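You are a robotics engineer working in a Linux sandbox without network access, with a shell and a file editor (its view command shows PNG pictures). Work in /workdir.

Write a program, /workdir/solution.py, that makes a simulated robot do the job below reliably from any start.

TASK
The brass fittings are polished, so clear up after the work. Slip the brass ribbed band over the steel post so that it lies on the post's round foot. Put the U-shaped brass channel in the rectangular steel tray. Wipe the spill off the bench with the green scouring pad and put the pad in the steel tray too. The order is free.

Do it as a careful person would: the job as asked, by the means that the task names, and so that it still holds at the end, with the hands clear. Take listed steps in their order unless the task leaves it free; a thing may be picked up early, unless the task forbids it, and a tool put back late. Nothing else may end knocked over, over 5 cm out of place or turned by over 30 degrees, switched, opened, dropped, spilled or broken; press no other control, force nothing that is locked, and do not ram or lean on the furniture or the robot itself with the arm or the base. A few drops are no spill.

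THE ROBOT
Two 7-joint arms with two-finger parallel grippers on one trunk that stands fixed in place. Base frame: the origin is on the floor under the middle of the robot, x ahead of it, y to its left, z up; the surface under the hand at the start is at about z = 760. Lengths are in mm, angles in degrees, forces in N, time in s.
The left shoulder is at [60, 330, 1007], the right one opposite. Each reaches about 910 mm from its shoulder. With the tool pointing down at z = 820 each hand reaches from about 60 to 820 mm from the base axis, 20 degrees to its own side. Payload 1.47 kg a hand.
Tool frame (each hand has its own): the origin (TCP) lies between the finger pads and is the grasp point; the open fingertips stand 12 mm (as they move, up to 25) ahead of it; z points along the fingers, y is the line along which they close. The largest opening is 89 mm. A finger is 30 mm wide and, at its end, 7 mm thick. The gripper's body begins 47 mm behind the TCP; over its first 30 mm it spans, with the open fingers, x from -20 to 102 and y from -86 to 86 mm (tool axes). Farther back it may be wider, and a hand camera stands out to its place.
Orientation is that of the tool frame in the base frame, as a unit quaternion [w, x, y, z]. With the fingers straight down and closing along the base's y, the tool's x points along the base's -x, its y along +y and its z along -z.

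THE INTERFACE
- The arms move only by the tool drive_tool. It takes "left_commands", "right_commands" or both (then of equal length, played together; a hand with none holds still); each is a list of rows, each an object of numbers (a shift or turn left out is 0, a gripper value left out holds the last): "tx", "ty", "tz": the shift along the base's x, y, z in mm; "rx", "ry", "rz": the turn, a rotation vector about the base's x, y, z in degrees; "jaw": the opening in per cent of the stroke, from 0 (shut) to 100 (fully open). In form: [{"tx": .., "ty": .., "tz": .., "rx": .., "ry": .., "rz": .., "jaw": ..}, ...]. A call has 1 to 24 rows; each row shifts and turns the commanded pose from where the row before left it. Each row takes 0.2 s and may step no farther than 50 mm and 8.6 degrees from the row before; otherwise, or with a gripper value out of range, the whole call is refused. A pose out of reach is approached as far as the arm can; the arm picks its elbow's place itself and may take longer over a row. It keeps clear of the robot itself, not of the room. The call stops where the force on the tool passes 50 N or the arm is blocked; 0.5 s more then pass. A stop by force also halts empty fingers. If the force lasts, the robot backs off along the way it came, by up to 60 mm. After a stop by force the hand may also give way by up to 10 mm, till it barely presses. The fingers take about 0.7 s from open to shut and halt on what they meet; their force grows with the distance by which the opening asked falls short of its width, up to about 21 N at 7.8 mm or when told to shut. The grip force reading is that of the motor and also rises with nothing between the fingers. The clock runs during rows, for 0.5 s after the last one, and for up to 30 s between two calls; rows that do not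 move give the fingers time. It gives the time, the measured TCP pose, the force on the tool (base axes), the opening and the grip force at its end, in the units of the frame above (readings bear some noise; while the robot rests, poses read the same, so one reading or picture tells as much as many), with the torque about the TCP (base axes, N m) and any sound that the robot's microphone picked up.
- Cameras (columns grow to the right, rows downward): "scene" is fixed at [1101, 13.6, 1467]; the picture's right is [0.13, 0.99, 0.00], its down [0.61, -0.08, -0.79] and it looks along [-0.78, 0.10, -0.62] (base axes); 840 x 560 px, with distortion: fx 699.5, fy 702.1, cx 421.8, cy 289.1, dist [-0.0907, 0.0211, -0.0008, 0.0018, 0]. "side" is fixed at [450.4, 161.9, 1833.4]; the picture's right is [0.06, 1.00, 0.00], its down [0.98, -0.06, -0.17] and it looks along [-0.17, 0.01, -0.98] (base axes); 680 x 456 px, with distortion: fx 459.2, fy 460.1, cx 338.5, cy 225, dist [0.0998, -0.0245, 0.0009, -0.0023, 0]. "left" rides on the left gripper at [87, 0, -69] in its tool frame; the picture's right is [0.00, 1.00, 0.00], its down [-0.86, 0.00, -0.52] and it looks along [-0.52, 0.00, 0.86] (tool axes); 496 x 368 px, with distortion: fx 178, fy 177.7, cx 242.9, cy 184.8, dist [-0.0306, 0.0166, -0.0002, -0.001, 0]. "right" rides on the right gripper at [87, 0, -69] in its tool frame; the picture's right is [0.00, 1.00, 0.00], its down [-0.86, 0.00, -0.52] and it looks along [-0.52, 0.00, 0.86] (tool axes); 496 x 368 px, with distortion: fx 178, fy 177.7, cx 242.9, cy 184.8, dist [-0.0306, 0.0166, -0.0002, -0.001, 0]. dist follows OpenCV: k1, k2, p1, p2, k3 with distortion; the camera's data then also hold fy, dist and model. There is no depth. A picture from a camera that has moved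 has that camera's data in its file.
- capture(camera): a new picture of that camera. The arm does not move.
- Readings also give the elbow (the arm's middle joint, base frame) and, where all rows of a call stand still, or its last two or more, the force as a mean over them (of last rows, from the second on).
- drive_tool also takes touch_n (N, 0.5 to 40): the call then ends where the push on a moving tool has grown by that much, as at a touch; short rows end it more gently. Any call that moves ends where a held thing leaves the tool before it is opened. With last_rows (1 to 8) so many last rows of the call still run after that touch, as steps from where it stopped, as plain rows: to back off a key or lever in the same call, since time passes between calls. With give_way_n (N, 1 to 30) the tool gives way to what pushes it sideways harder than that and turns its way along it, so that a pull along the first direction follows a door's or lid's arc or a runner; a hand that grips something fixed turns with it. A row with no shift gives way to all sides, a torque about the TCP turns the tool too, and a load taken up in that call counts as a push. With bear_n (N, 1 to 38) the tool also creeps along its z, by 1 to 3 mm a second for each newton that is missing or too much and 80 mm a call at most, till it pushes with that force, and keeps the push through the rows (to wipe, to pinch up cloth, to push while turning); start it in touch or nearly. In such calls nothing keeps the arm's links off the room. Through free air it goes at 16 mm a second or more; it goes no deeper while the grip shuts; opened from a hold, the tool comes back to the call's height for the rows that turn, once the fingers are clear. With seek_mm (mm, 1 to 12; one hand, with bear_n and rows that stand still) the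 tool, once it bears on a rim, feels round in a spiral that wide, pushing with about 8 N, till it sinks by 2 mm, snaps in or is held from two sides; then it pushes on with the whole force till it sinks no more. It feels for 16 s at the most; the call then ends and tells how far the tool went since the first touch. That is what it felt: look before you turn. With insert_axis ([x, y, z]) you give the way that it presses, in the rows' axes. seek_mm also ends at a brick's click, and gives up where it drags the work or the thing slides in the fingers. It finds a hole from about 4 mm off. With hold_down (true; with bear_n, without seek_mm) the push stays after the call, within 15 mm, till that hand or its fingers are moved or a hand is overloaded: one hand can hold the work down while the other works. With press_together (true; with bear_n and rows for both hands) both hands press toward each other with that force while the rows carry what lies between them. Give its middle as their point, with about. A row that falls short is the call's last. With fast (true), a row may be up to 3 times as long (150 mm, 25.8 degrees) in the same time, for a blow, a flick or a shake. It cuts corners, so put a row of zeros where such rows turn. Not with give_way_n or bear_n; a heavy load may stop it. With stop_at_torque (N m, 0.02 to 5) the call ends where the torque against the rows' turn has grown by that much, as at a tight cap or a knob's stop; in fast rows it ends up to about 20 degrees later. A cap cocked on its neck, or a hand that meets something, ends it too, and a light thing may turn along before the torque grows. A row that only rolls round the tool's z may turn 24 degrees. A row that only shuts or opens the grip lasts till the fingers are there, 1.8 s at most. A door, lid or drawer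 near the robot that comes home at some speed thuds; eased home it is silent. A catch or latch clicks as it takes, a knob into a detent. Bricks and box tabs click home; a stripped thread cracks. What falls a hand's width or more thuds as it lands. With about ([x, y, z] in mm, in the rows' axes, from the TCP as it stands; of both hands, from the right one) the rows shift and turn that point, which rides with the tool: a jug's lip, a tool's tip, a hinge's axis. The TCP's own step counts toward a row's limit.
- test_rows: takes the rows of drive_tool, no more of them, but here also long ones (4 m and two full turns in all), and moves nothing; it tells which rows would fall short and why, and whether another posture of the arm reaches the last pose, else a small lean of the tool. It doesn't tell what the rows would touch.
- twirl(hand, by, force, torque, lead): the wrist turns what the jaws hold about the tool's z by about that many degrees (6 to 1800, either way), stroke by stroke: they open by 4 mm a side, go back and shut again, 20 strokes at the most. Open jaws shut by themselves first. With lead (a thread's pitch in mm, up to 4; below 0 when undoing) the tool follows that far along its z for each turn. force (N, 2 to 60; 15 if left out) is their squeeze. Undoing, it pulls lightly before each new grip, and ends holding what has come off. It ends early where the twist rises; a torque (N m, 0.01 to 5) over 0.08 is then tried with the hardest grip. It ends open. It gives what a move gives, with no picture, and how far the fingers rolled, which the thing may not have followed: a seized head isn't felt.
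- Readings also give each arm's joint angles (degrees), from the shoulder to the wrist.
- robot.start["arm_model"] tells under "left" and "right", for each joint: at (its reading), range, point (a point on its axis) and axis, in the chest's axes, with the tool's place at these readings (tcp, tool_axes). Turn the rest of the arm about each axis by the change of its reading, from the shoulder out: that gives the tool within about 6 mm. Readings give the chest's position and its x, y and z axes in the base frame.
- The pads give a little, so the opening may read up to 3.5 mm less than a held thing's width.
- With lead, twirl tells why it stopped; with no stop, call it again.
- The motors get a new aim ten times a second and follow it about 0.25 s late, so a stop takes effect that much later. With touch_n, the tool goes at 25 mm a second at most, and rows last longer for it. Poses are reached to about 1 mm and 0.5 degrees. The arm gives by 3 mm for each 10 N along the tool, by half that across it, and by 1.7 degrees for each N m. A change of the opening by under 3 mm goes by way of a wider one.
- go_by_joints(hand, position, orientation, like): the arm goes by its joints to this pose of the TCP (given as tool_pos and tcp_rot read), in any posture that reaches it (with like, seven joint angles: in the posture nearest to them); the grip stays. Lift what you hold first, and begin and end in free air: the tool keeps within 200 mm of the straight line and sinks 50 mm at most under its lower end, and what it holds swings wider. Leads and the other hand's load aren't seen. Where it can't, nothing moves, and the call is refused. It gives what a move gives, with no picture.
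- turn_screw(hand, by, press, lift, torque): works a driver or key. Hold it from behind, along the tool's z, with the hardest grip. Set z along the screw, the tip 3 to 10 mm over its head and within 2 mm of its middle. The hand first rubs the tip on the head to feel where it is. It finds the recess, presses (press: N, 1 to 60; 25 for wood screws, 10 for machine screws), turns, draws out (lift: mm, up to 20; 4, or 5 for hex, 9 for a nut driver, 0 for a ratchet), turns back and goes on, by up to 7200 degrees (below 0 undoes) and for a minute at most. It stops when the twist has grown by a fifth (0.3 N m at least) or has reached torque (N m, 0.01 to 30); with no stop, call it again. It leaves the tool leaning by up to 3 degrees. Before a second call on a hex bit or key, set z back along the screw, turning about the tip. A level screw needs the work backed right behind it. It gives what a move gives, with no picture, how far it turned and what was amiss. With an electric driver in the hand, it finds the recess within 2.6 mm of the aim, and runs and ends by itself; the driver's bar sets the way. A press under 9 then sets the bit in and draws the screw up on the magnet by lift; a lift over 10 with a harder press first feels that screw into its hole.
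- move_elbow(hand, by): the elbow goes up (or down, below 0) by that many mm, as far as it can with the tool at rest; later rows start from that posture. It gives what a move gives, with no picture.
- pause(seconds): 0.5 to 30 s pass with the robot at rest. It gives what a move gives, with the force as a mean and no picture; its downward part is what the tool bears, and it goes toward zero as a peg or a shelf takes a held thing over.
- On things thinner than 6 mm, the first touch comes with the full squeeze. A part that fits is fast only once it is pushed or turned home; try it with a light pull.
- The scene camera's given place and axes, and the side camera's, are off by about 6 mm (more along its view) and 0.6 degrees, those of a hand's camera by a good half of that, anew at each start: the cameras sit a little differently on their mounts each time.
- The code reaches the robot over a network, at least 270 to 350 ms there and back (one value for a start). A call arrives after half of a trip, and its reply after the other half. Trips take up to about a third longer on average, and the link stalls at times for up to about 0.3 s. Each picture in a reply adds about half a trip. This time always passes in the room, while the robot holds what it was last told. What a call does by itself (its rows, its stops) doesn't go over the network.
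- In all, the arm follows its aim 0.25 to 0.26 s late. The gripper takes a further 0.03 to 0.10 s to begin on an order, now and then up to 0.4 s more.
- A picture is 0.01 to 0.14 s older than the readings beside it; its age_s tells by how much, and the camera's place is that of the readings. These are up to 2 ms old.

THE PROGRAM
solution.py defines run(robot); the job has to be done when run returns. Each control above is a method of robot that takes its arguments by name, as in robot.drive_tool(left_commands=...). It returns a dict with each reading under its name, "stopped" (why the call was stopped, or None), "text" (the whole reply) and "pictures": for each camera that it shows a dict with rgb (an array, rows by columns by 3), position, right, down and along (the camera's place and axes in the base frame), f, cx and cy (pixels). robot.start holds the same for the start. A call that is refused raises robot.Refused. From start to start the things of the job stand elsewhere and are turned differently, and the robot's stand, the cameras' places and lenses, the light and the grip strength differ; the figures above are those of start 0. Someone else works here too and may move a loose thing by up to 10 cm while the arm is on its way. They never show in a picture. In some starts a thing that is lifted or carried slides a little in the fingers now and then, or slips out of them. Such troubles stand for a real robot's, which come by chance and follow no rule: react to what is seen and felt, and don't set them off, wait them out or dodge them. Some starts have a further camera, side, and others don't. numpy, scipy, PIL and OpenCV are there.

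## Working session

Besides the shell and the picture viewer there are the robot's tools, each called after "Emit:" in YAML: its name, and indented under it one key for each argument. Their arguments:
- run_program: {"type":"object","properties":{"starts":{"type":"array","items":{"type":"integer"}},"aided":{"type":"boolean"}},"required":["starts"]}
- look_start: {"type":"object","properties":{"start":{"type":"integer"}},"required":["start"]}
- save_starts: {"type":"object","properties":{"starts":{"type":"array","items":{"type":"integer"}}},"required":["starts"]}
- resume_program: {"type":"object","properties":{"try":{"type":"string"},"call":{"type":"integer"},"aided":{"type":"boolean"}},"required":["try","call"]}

Start 0 reads:
time: 0.0
left_tool_pos: [433.1, 414.5, 1106.7]
left_tcp_rot: [0.0, 0.0, 1.0, 0.0]
left_wrist_force: [0.5, 0.7, 0.1]
left_torque: [-0.02, 0.02, 0.02]
left_opening: 88.8
left_grasp_force: 0.0
left_joint angles: [-59.2, -23.7, 36.2, 111.9, 13.7, 87.6, 154.0]
left_elbow: [46.2, 245.5, 1292.5]
right_tool_pos: [460.7, -44.8, 1116.9]
right_tcp_rot: [0.0, 0.0, 1.0, 0.0]
right_wrist_force: [-0.1, 0.0, -0.2]
right_torque: [0.01, 0.02, 0.02]
right_opening: 88.8
right_grasp_force: 0.0
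right_joint angles: [27.4, 3.7, 8.4, 88.0, -0.5, 88.4, -144.1]
right_elbow: [117.3, -289.9, 1297.2]
chest position: [-0.1, 0.1, 1006.9]
chest axes: [[1.0, -0.0002, 0.0], [0.0002, 1.0, 0.0], [0.0, 0.0, 1.0]]
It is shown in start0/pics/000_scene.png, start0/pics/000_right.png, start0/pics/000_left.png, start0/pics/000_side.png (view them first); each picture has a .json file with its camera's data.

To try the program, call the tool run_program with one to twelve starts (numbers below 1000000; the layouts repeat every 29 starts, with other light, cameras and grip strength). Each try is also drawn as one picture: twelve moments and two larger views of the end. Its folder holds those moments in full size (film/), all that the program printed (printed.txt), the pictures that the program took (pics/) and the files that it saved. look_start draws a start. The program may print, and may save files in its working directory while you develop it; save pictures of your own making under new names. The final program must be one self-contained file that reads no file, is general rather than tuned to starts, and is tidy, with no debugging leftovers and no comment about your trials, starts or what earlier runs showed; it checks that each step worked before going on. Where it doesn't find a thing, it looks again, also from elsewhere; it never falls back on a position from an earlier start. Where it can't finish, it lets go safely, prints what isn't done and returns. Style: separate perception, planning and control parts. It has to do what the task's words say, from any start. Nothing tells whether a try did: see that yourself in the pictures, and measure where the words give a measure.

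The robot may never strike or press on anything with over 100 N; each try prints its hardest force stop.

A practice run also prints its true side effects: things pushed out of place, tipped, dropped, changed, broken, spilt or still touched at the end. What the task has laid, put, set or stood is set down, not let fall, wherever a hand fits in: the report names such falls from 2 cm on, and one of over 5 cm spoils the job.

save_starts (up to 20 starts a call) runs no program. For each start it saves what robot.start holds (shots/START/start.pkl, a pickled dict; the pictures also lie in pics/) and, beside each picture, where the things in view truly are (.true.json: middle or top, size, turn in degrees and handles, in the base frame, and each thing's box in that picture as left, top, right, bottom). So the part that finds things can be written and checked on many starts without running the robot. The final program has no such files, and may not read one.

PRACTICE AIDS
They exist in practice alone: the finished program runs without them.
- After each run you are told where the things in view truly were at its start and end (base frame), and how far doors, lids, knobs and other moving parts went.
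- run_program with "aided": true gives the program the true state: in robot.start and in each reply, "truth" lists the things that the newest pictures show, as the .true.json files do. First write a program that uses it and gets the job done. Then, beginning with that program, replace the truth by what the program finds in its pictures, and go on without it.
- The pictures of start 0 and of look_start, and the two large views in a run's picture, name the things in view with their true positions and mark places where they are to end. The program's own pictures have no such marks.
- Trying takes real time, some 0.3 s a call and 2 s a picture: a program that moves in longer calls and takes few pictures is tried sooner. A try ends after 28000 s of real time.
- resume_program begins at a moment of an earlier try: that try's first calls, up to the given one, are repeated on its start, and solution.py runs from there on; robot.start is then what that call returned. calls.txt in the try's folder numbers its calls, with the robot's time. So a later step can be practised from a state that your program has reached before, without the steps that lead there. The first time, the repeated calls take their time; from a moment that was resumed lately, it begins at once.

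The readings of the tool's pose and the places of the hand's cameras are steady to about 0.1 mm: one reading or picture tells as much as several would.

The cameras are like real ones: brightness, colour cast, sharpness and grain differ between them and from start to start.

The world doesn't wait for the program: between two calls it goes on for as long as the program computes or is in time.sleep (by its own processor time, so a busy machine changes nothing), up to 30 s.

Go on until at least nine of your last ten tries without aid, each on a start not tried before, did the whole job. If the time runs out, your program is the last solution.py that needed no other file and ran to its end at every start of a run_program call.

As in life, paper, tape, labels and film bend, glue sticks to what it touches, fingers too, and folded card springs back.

```bash
cd /workdir; ls -laR . | head -50; cat start0/pics/*.json; nproc; python3 --version; pip list 2>/dev/null
```

```text
.:
total 16
drwxr-xr-x  4 agent agent 4096 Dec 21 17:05 .
drwxr-xr-x 22 root  root  4096 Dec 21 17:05 ..
drwxr-xr-x  2 agent agent 4096 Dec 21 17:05 pics
drwxr-xr-x  3 agent agent 4096 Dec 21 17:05 start0

./pics:
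total 8
drwxr-xr-x 2 agent agent 4096 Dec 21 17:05 .
drwxr-xr-x 4 agent agent 4096 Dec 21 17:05 ..

./start0:
total 12
drwxr-xr-x 3 agent agent 4096 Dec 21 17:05 .
drwxr-xr-x 4 agent agent 4096 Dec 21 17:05 ..
drwxr-xr-x 2 agent agent 4096 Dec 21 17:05 pics

./start0/pics:
total 1476
drwxr-xr-x 2 agent agent   4096 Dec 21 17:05 .
drwxr-xr-x 3 agent agent   4096 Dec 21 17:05 ..
-rw-r--r-- 1 agent agent    269 Jan  1  1970 000_left.json
-rw-r--r-- 1 agent agent 250072 Jan  1  1970 000_left.png
-rw-r--r-- 1 agent agent    272 Jan  1  1970 000_right.json
-rw-r--r-- 1 agent agent 255177 Jan  1  1970 000_right.png
-rw-r--r-- 1 agent agent    273 Jan  1  1970 000_scene.json
-rw-r--r-- 1 agent agent 573642 Jan  1  1970 000_scene.png
-rw-r--r-- 1 agent agent    274 Jan  1  1970 000_side.json
-rw-r--r-- 1 agent agent 393899 Jan  1  1970 000_side.png
{"position": [346.5, 414.4, 1176.6], "right": [-0.0012, 1.0, -0.0006], "down": [0.856, 0.0014, 0.517], "along": [0.517, 0.0001, -0.856], "f": 178.0, "cx": 242.9, "cy": 184.8, "fy": 177.7, "dist": [-0.0306, 0.0166, -0.0002, -0.001, 0], "model": "radial", "age_s": 0.072}{"position": [372.9, -44.6, 1185.9], "right": [-0.0012, 1.0, -0.0005], "down": [0.8561, 0.0013, 0.5168], "along": [0.5168, 0.0001, -0.8561], "f": 178.0, "cx": 242.9, "cy": 184.8, "fy": 177.7, "dist": [-0.0306, 0.0166, -0.0002, -0.001, 0], "model": "radial", "age_s": 0.07}{"position": [1101.0, 13.6, 1467.0], "right": [0.1292, 0.9916, 0.0], "down": [0.613, -0.0799, -0.7861], "along": [-0.7795, 0.1016, -0.6182], "f": 699.5, "cx": 421.8, "cy": 289.1, "fy": 702.1, "dist": [-0.0907, 0.0211, -0.0008, 0.0018, 0], "model": "radial", "age_s": 0.074}{"position": [450.4, 161.9, 1833.4], "right": [0.0617, 0.9981, 0.0], "down": [0.9827, -0.0608, -0.1749], "along": [-0.1745, 0.0108, -0.9846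], "f": 459.2, "cx": 338.5, "cy": 225.0, "fy": 460.1, "dist": [0.0998, -0.0245, 0.0009, -0.0023, 0], "model": "radial", "age_s": 0.092}2
Python 3.13.15
```

View /workdir/start0/pics/000_scene.png

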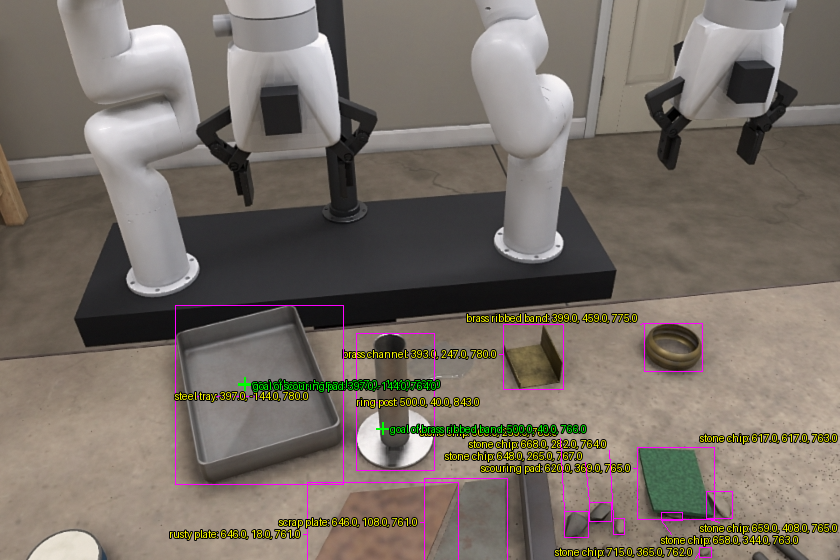

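View /workdir/start0/pics/000_side.png

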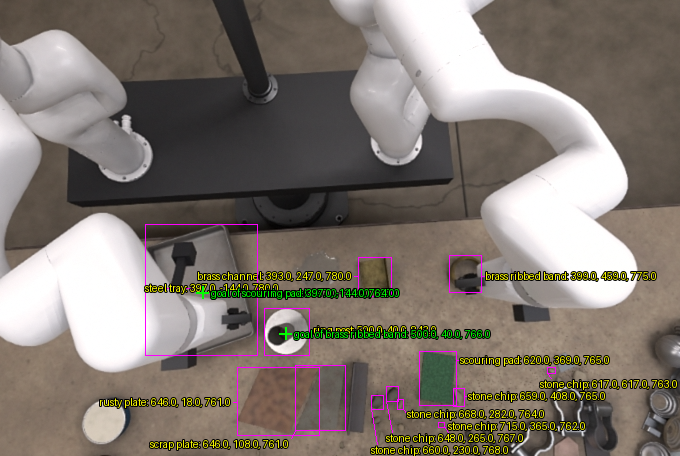

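View /workdir/start0/pics/000_left.png

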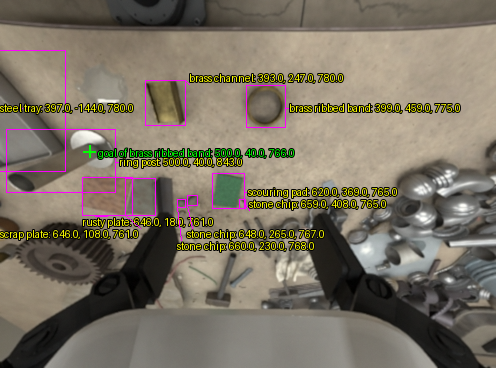

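View /workdir/start0/pics/000_right.png

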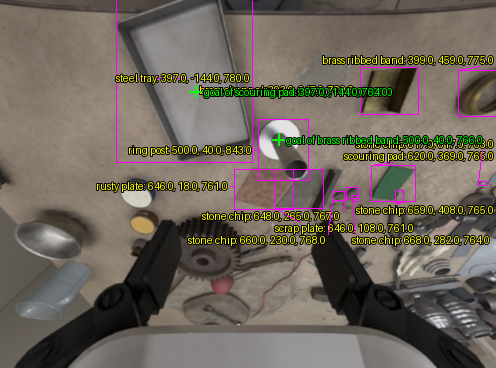

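Emit:
save_starts:
  starts: [0,1,2,3,4,5,6,7,8,9,10,11,12,13,14,15,16,17,18,19]

```text
shots/0: start.pkl, pics/000_scene.true.json, pics/000_right.true.json, pics/000_left.true.json, pics/000_side.true.json
shots/1: start.pkl, pics/000_scene.true.json, pics/000_right.true.json, pics/000_left.true.json, pics/000_side.true.json
shots/2: start.pkl, pics/000_scene.true.json, pics/000_right.true.json, pics/000_left.true.json, pics/000_side.true.json
shots/3: start.pkl, pics/000_scene.true.json, pics/000_right.true.json, pics/000_left.true.json, pics/000_side.true.json
shots/4: start.pkl, pics/000_scene.true.json, pics/000_right.true.json, pics/000_left.true.json, pics/000_side.true.json
shots/5: start.pkl, pics/000_scene.true.json, pics/000_right.true.json, pics/000_left.true.json, pics/000_side.true.json
shots/6: start.pkl, pics/000_scene.true.json, pics/000_right.true.json, pics/000_left.true.json, pics/000_side.true.json
shots/7: start.pkl, pics/000_scene.true.json, pics/000_right.true.json, pics/000_left.true.json, pics/000_side.true.json
shots/8: start.pkl, pics/000_scene.true.json, pics/000_right.true.json, pics/000_left.true.json, pics/000_side.true.json
shots/9: start.pkl, pics/000_scene.true.json, pics/000_right.true.json, pics/000_left.true.json, pics/000_side.true.json
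shots/10: start.pkl, pics/000_scene.true.json, pics/000_right.true.json, pics/000_left.true.json, pics/000_side.true.json
shots/11: start.pkl, pics/000_scene.true.json, pics/000_right.true.json, pics/000_left.true.json, pics/000_side.true.json
shots/12: start.pkl, pics/000_scene.true.json, pics/000_right.true.json, pics/000_left.true.json, pics/000_side.true.json
shots/13: start.pkl, pics/000_scene.true.json, pics/000_right.true.json, pics/000_left.true.json, pics/000_side.true.json
shots/14: start.pkl, pics/000_scene.true.json, pics/000_right.true.json, pics/000_left.true.json, pics/000_side.true.json
shots/15: start.pkl, pics/000_scene.true.json, pics/000_right.true.json, pics/000_left.true.json, pics/000_side.true.json
shots/16: start.pkl, pics/000_scene.true.json, pics/000_right.true.json, pics/000_left.true.json, pics/000_side.true.json
shots/17: start.pkl, pics/000_scene.true.json, pics/000_right.true.json, pics/000_left.true.json, pics/000_side.true.json
shots/18: start.pkl, pics/000_scene.true.json, pics/000_right.true.json, pics/000_left.true.json, pics/000_side.true.json
shots/19: start.pkl, pics/000_scene.true.json, pics/000_right.true.json, pics/000_left.true.json, pics/000_side.true.json
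```

```bash
cd /workdir; ls shots/0 shots/0/pics; cat shots/0/pics/000_scene.true.json; echo; python3 -c "
import pickle
d=pickle.load(open('shots/0/start.pkl','rb'))
for k,v in d.items():
    if k=='pictures':
        for c,p in v.items(): print(c,{a:(b if a!='rgb' else b.shape) for a,b in p.items()})
    else: print(k,repr(v))
"; python3 -c "
import numpy,scipy,cv2,PIL;print(numpy.__version__,scipy.__version__,cv2.__version__,PIL.__version__)"; python3 -c "import sklearn" ; python3 -c "import torch"; python3 -c "import matplotlib"; free -g
```

```text
shots/0:
pics
start.pkl

shots/0/pics:
000_left.json
000_left.png
000_left.true.json
000_right.json
000_right.png
000_right.true.json
000_scene.json
000_scene.png
000_scene.true.json
000_side.json
000_side.png
000_side.true.json
{"time_s": 0.0, "things": [{"name": "brass ribbed band", "centre": [399.0, 459.0, 775.0], "size": [82.0, 80.0, 29.0], "yaw": 39.0, "tilt": 0, "foot_top_z": [760.0, 789.0], "box": [644, 323, 702, 371]}, {"name": "ring post", "top": [500.0, 40.0, 766.0], "size": [100.0, 100.0], "yaw": -90.0}, {"name": "brass channel", "centre": [393.0, 247.0, 780.0], "size": [80.0, 60.0, 40.0], "yaw": 4.0, "tilt": 0, "foot_top_z": [760.0, 800.0], "box": [503, 324, 563, 389]}, {"name": "steel tray", "centre": [397.0, -144.0, 780.0], "size": [260.0, 180.0, 40.0], "yaw": 14.0, "tilt": 0, "foot_top_z": [760.0, 800.0], "box": [175, 305, 343, 484]}, {"name": "scouring pad", "centre": [620.0, 369.0, 765.0], "corners": [[676.0, 393.0, 767.0], [578.0, 413.0, 764.0], [564.0, 345.0, 764.0], [661.0, 324.0, 773.0]], "top_z": 773.0, "box": [637, 447, 714, 519]}, {"name": "steel tray", "top": [397.0, -144.0, 764.0], "size": [150.0, 230.0], "yaw": -76.0}, {"name": "ring post", "centre": [500.0, 40.0, 843.0], "size": [100.0, 98.0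, 166.0], "yaw": -90.0, "tilt": 0, "foot_top_z": [760.0, 926.0], "box": [356, 333, 434, 470]}, {"name": "rusty plate", "centre": [646.0, 18.0, 761.0], "size": [183.0, 136.0, 3.0], "yaw": -90.0, "tilt": 0, "foot_top_z": [760.0, 763.0], "box": [307, 482, 458, 588]}, {"name": "stone chip", "centre": [659.0, 408.0, 765.0], "size": [40.0, 16.0, 9.0], "yaw": -161.0, "tilt": 1, "foot_top_z": [760.0, 769.0], "box": [706, 491, 732, 518]}, {"name": "stone chip", "centre": [658.0, 344.0, 763.0], "size": [34.0, 14.0, 7.0], "yaw": -125.0, "tilt": 5, "foot_top_z": [759.0, 768.0], "box": [661, 512, 682, 520]}, {"name": "stone chip", "centre": [648.0, 265.0, 767.0], "size": [30.0, 22.0, 14.0], "yaw": -33.0, "tilt": 0, "foot_top_z": [760.0, 774.0], "box": [589, 502, 611, 521]}, {"name": "scrap plate", "centre": [646.0, 108.0, 761.0], "size": [117.0, 129.0, 3.0], "yaw": -90.0, "tilt": 0, "foot_top_z": [760.0, 763.0], "box": [424, 478, 507, 585]}, {"name": "stone chip", "centre": [668.0, 282.0, 764.0], "size": [20.0, 12.0, 8.0], "yaw": -17.0, "tilt": 11, "foot_top_z": [758.0, 770.0], "box": [613, 518, 624, 534]}, {"name": "stone chip", "centre": [617.0, 617.0, 763.0], "size": [16.0, 12.0, 7.0], "yaw": 69.0, "tilt": 0, "foot_top_z": [760.0, 767.0], "box": [847, 452, 857, 459]}, {"name": "stone chip", "centre": [660.0, 230.0, 768.0], "size": [34.0, 26.0, 16.0], "yaw": -59.0, "tilt": 0, "foot_top_z": [760.0, 776.0], "box": [564, 511, 588, 537]}, {"name": "stone chip", "centre": [715.0, 365.0, 762.0], "size": [12.0, 9.0, 5.0], "yaw": -72.0, "tilt": 0, "foot_top_z": [760.0, 765.0], "box": [699, 547, 711, 557]}]}
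stopped None
text 'time: 0.0\nleft_tool_pos: [433.1, 414.5, 1106.7]\nleft_tcp_rot: [0.0, 0.0, 1.0, 0.0]\nleft_wrist_force: [0.5, 0.7, 0.1]\nleft_torque: [-0.02, 0.02, 0.02]\nleft_opening: 88.8\nleft_grasp_force: 0.0\nleft_joint angles: [-59.2, -23.7, 36.2, 111.9, 13.7, 87.6, 154.0]\nleft_elbow: [46.2, 245.5, 1292.5]\nright_tool_pos: [460.7, -44.8, 1116.9]\nright_tcp_rot: [0.0, 0.0, 1.0, 0.0]\nright_wrist_force: [-0.1, 0.0, -0.2]\nright_torque: [0.01, 0.02, 0.02]\nright_opening: 88.8\nright_grasp_force: 0.0\nright_joint angles: [27.4, 3.7, 8.4, 88.0, -0.5, 88.4, -144.1]\nright_elbow: [117.3, -289.9, 1297.2]\nchest position: [-0.1, 0.1, 1006.9]\nchest axes: [[1.0, -0.0002, 0.0], [0.0002, 1.0, 0.0], [0.0, 0.0, 1.0]]'
time 0.0
left_tool_pos [433.1, 414.5, 1106.7]
left_tcp_rot [0.0, 0.0, 1.0, 0.0]
left_wrist_force [0.5, 0.7, 0.1]
left_torque [-0.02, 0.02, 0.02]
left_opening 88.8
left_grasp_force 0.0
left_joint angles [-59.2, -23.7, 36.2, 111.9, 13.7, 87.6, 154.0]
left_elbow [46.2, 245.5, 1292.5]
right_tool_pos [460.7, -44.8, 1116.9]
right_tcp_rot [0.0, 0.0, 1.0, 0.0]
right_wrist_force [-0.1, 0.0, -0.2]
right_torque [0.01, 0.02, 0.02]
right_opening 88.8
right_grasp_force 0.0
right_joint angles [27.4, 3.7, 8.4, 88.0, -0.5, 88.4, -144.1]
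right_elbow [117.3, -289.9, 1297.2]
chest position [-0.1, 0.1, 1006.9]
chest axes [[1.0, -0.0002, 0.0], [0.0002, 1.0, 0.0], [0.0, 0.0, 1.0]]
scene {'position': array([1101. ,   13.6, 1467. ]), 'right': array([0.1292, 0.9916, 0.    ]), 'down': array([ 0.613 , -0.0799, -0.7861]), 'along': array([-0.7795,  0.1016, -0.6182]), 'f': 699.5, 'cx': 421.8, 'cy': 289.1, 'fy': 702.1, 'dist': array([-0.0907,  0.0211, -0.0008,  0.0018,  0.    ]), 'model': 'radial', 'age_s': 0.074, 'rgb': (560, 840, 3)}
right {'position': array([ 372.9,  -44.6, 1185.9]), 'right': array([-1.2e-03,  1.0e+00, -5.0e-04]), 'down': array([0.8561, 0.0013, 0.5168]), 'along': array([ 5.168e-01,  1.000e-04, -8.561e-01]), 'f': 178.0, 'cx': 242.9, 'cy': 184.8, 'fy': 177.7, 'dist': array([-0.0306,  0.0166, -0.0002, -0.001 ,  0.    ]), 'model': 'radial', 'age_s': 0.07, 'rgb': (368, 496, 3)}
left {'position': array([ 346.5,  414.4, 1176.6]), 'right': array([-1.2e-03,  1.0e+00, -6.0e-04]), 'down': array([0.856 , 0.0014, 0.517 ]), 'along': array([ 5.17e-01,  1.00e-04, -8.56e-01]), 'f': 178.0, 'cx': 242.9, 'cy': 184.8, 'fy': 177.7, 'dist': array([-0.0306,  0.0166, -0.0002, -0.001 ,  0.    ]), 'model': 'radial', 'age_s': 0.072, 'rgb': (368, 496, 3)}
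side {'position': array([ 450.4,  161.9, 1833.4]), 'right': array([0.0617, 0.9981, 0.    ]), 'down': array([ 0.9827, -0.0608, -0.1749]), 'along': array([-0.1745,  0.0108, -0.9846]), 'f': 459.2, 'cx': 338.5, 'cy': 225.0, 'fy': 460.1, 'dist': array([ 0.0998, -0.0245,  0.0009, -0.0023,  0.    ]), 'model': 'radial', 'age_s': 0.092, 'rgb': (456, 680, 3)}
arm_model {'left': {'at': [-59.23, -23.65, 36.17, 111.92, 13.71, 87.62, 153.99], 'range': [[-175.0, 175.0], [-116.0, 118.0], [-175.0, 175.0], [-3.0, 181.0], [-175.0, 175.0], [-95.0, 178.0], [-175.0, 175.0]], 'point': [[60.0, 330.0, 0.0], [60.0, 330.0, 0.0], [-0.1, 229.0, 268.4], [46.3, 246.5, 285.4], [364.8, 381.3, 346.4], [364.8, 381.3, 346.4], [433.1, 414.7, 249.4]], 'axis': [[0.0, 0.0, -1.0], [-0.8592, 0.5116, 0.0], [0.2053, 0.3447, -0.916], [-0.417, 0.8775, 0.2368], [-0.8981, -0.4379, 0.0414], [-0.4383, 0.8988, 0.0], [-0.0001, 0.0, 1.0]], 'slides': [False, False, False, False, False, False, False], 'tcp': [433.1, 414.7, 99.6], 'tool_axes': [[-1.0, 0.0003, -0.0001], [0.0003, 1.0, 0.0], [0.0001, 0.0, -1.0]]}, 'right': {'at': [27.44, 3.72, 8.41, 87.95, -0.54, 88.36, -144.14], 'range': [[-175.0, 175.0], [-116.0, 118.0], [-175.0, 175.0], [-3.0, 181.0], [-175.0, 175.0], [-95.0, 178.0], [-175.0, 175.0]], 'point': [[60.0, -330.0, 0.0], [60.0, -330.0, 0.0], [76.9, -321.2, 292.4], [119.3, -290.5, 289.0], [399.0, -89.3, 356.7], [399.0, -89.3, 356.7], [460.6, -44.8, 259.7]], 'axis': [[0.0, 0.0, 1.0], [-0.4609, 0.8875, 0.0], [0.0576, 0.0299, 0.9979], [-0.5855, 0.8106, 0.0095], [0.8102, 0.5855, -0.0285], [-0.5858, 0.8105, 0.0], [0.0, 0.0001, -1.0]], 'slides': [False, False, False, False, False, False, False], 'tcp': [460.6, -44.8, 109.9], 'tool_axes': [[-1.0, 0.0001, 0.0], [0.0001, 1.0, 0.0001], [0.0, 0.0001, -1.0]]}}
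2.3.5 1.16.1 4.12.0 12.3.0
               total        used        free      shared  buff/cache   available
Mem:               3           0           3           0           0           3
Swap:              0           0           0Traceback (most recent call last):
  File "<string>", line 1, in <module>
    import sklearn
ModuleNotFoundError: No module named 'sklearn'
Traceback (most recent call last):
  File "<string>", line 1, in <module>
    import torch
ModuleNotFoundError: No module named 'torch'
Traceback (most recent call last):
  File "<string>", line 1, in <module>
    import matplotlib
ModuleNotFoundError: No module named 'matplotlib'
```

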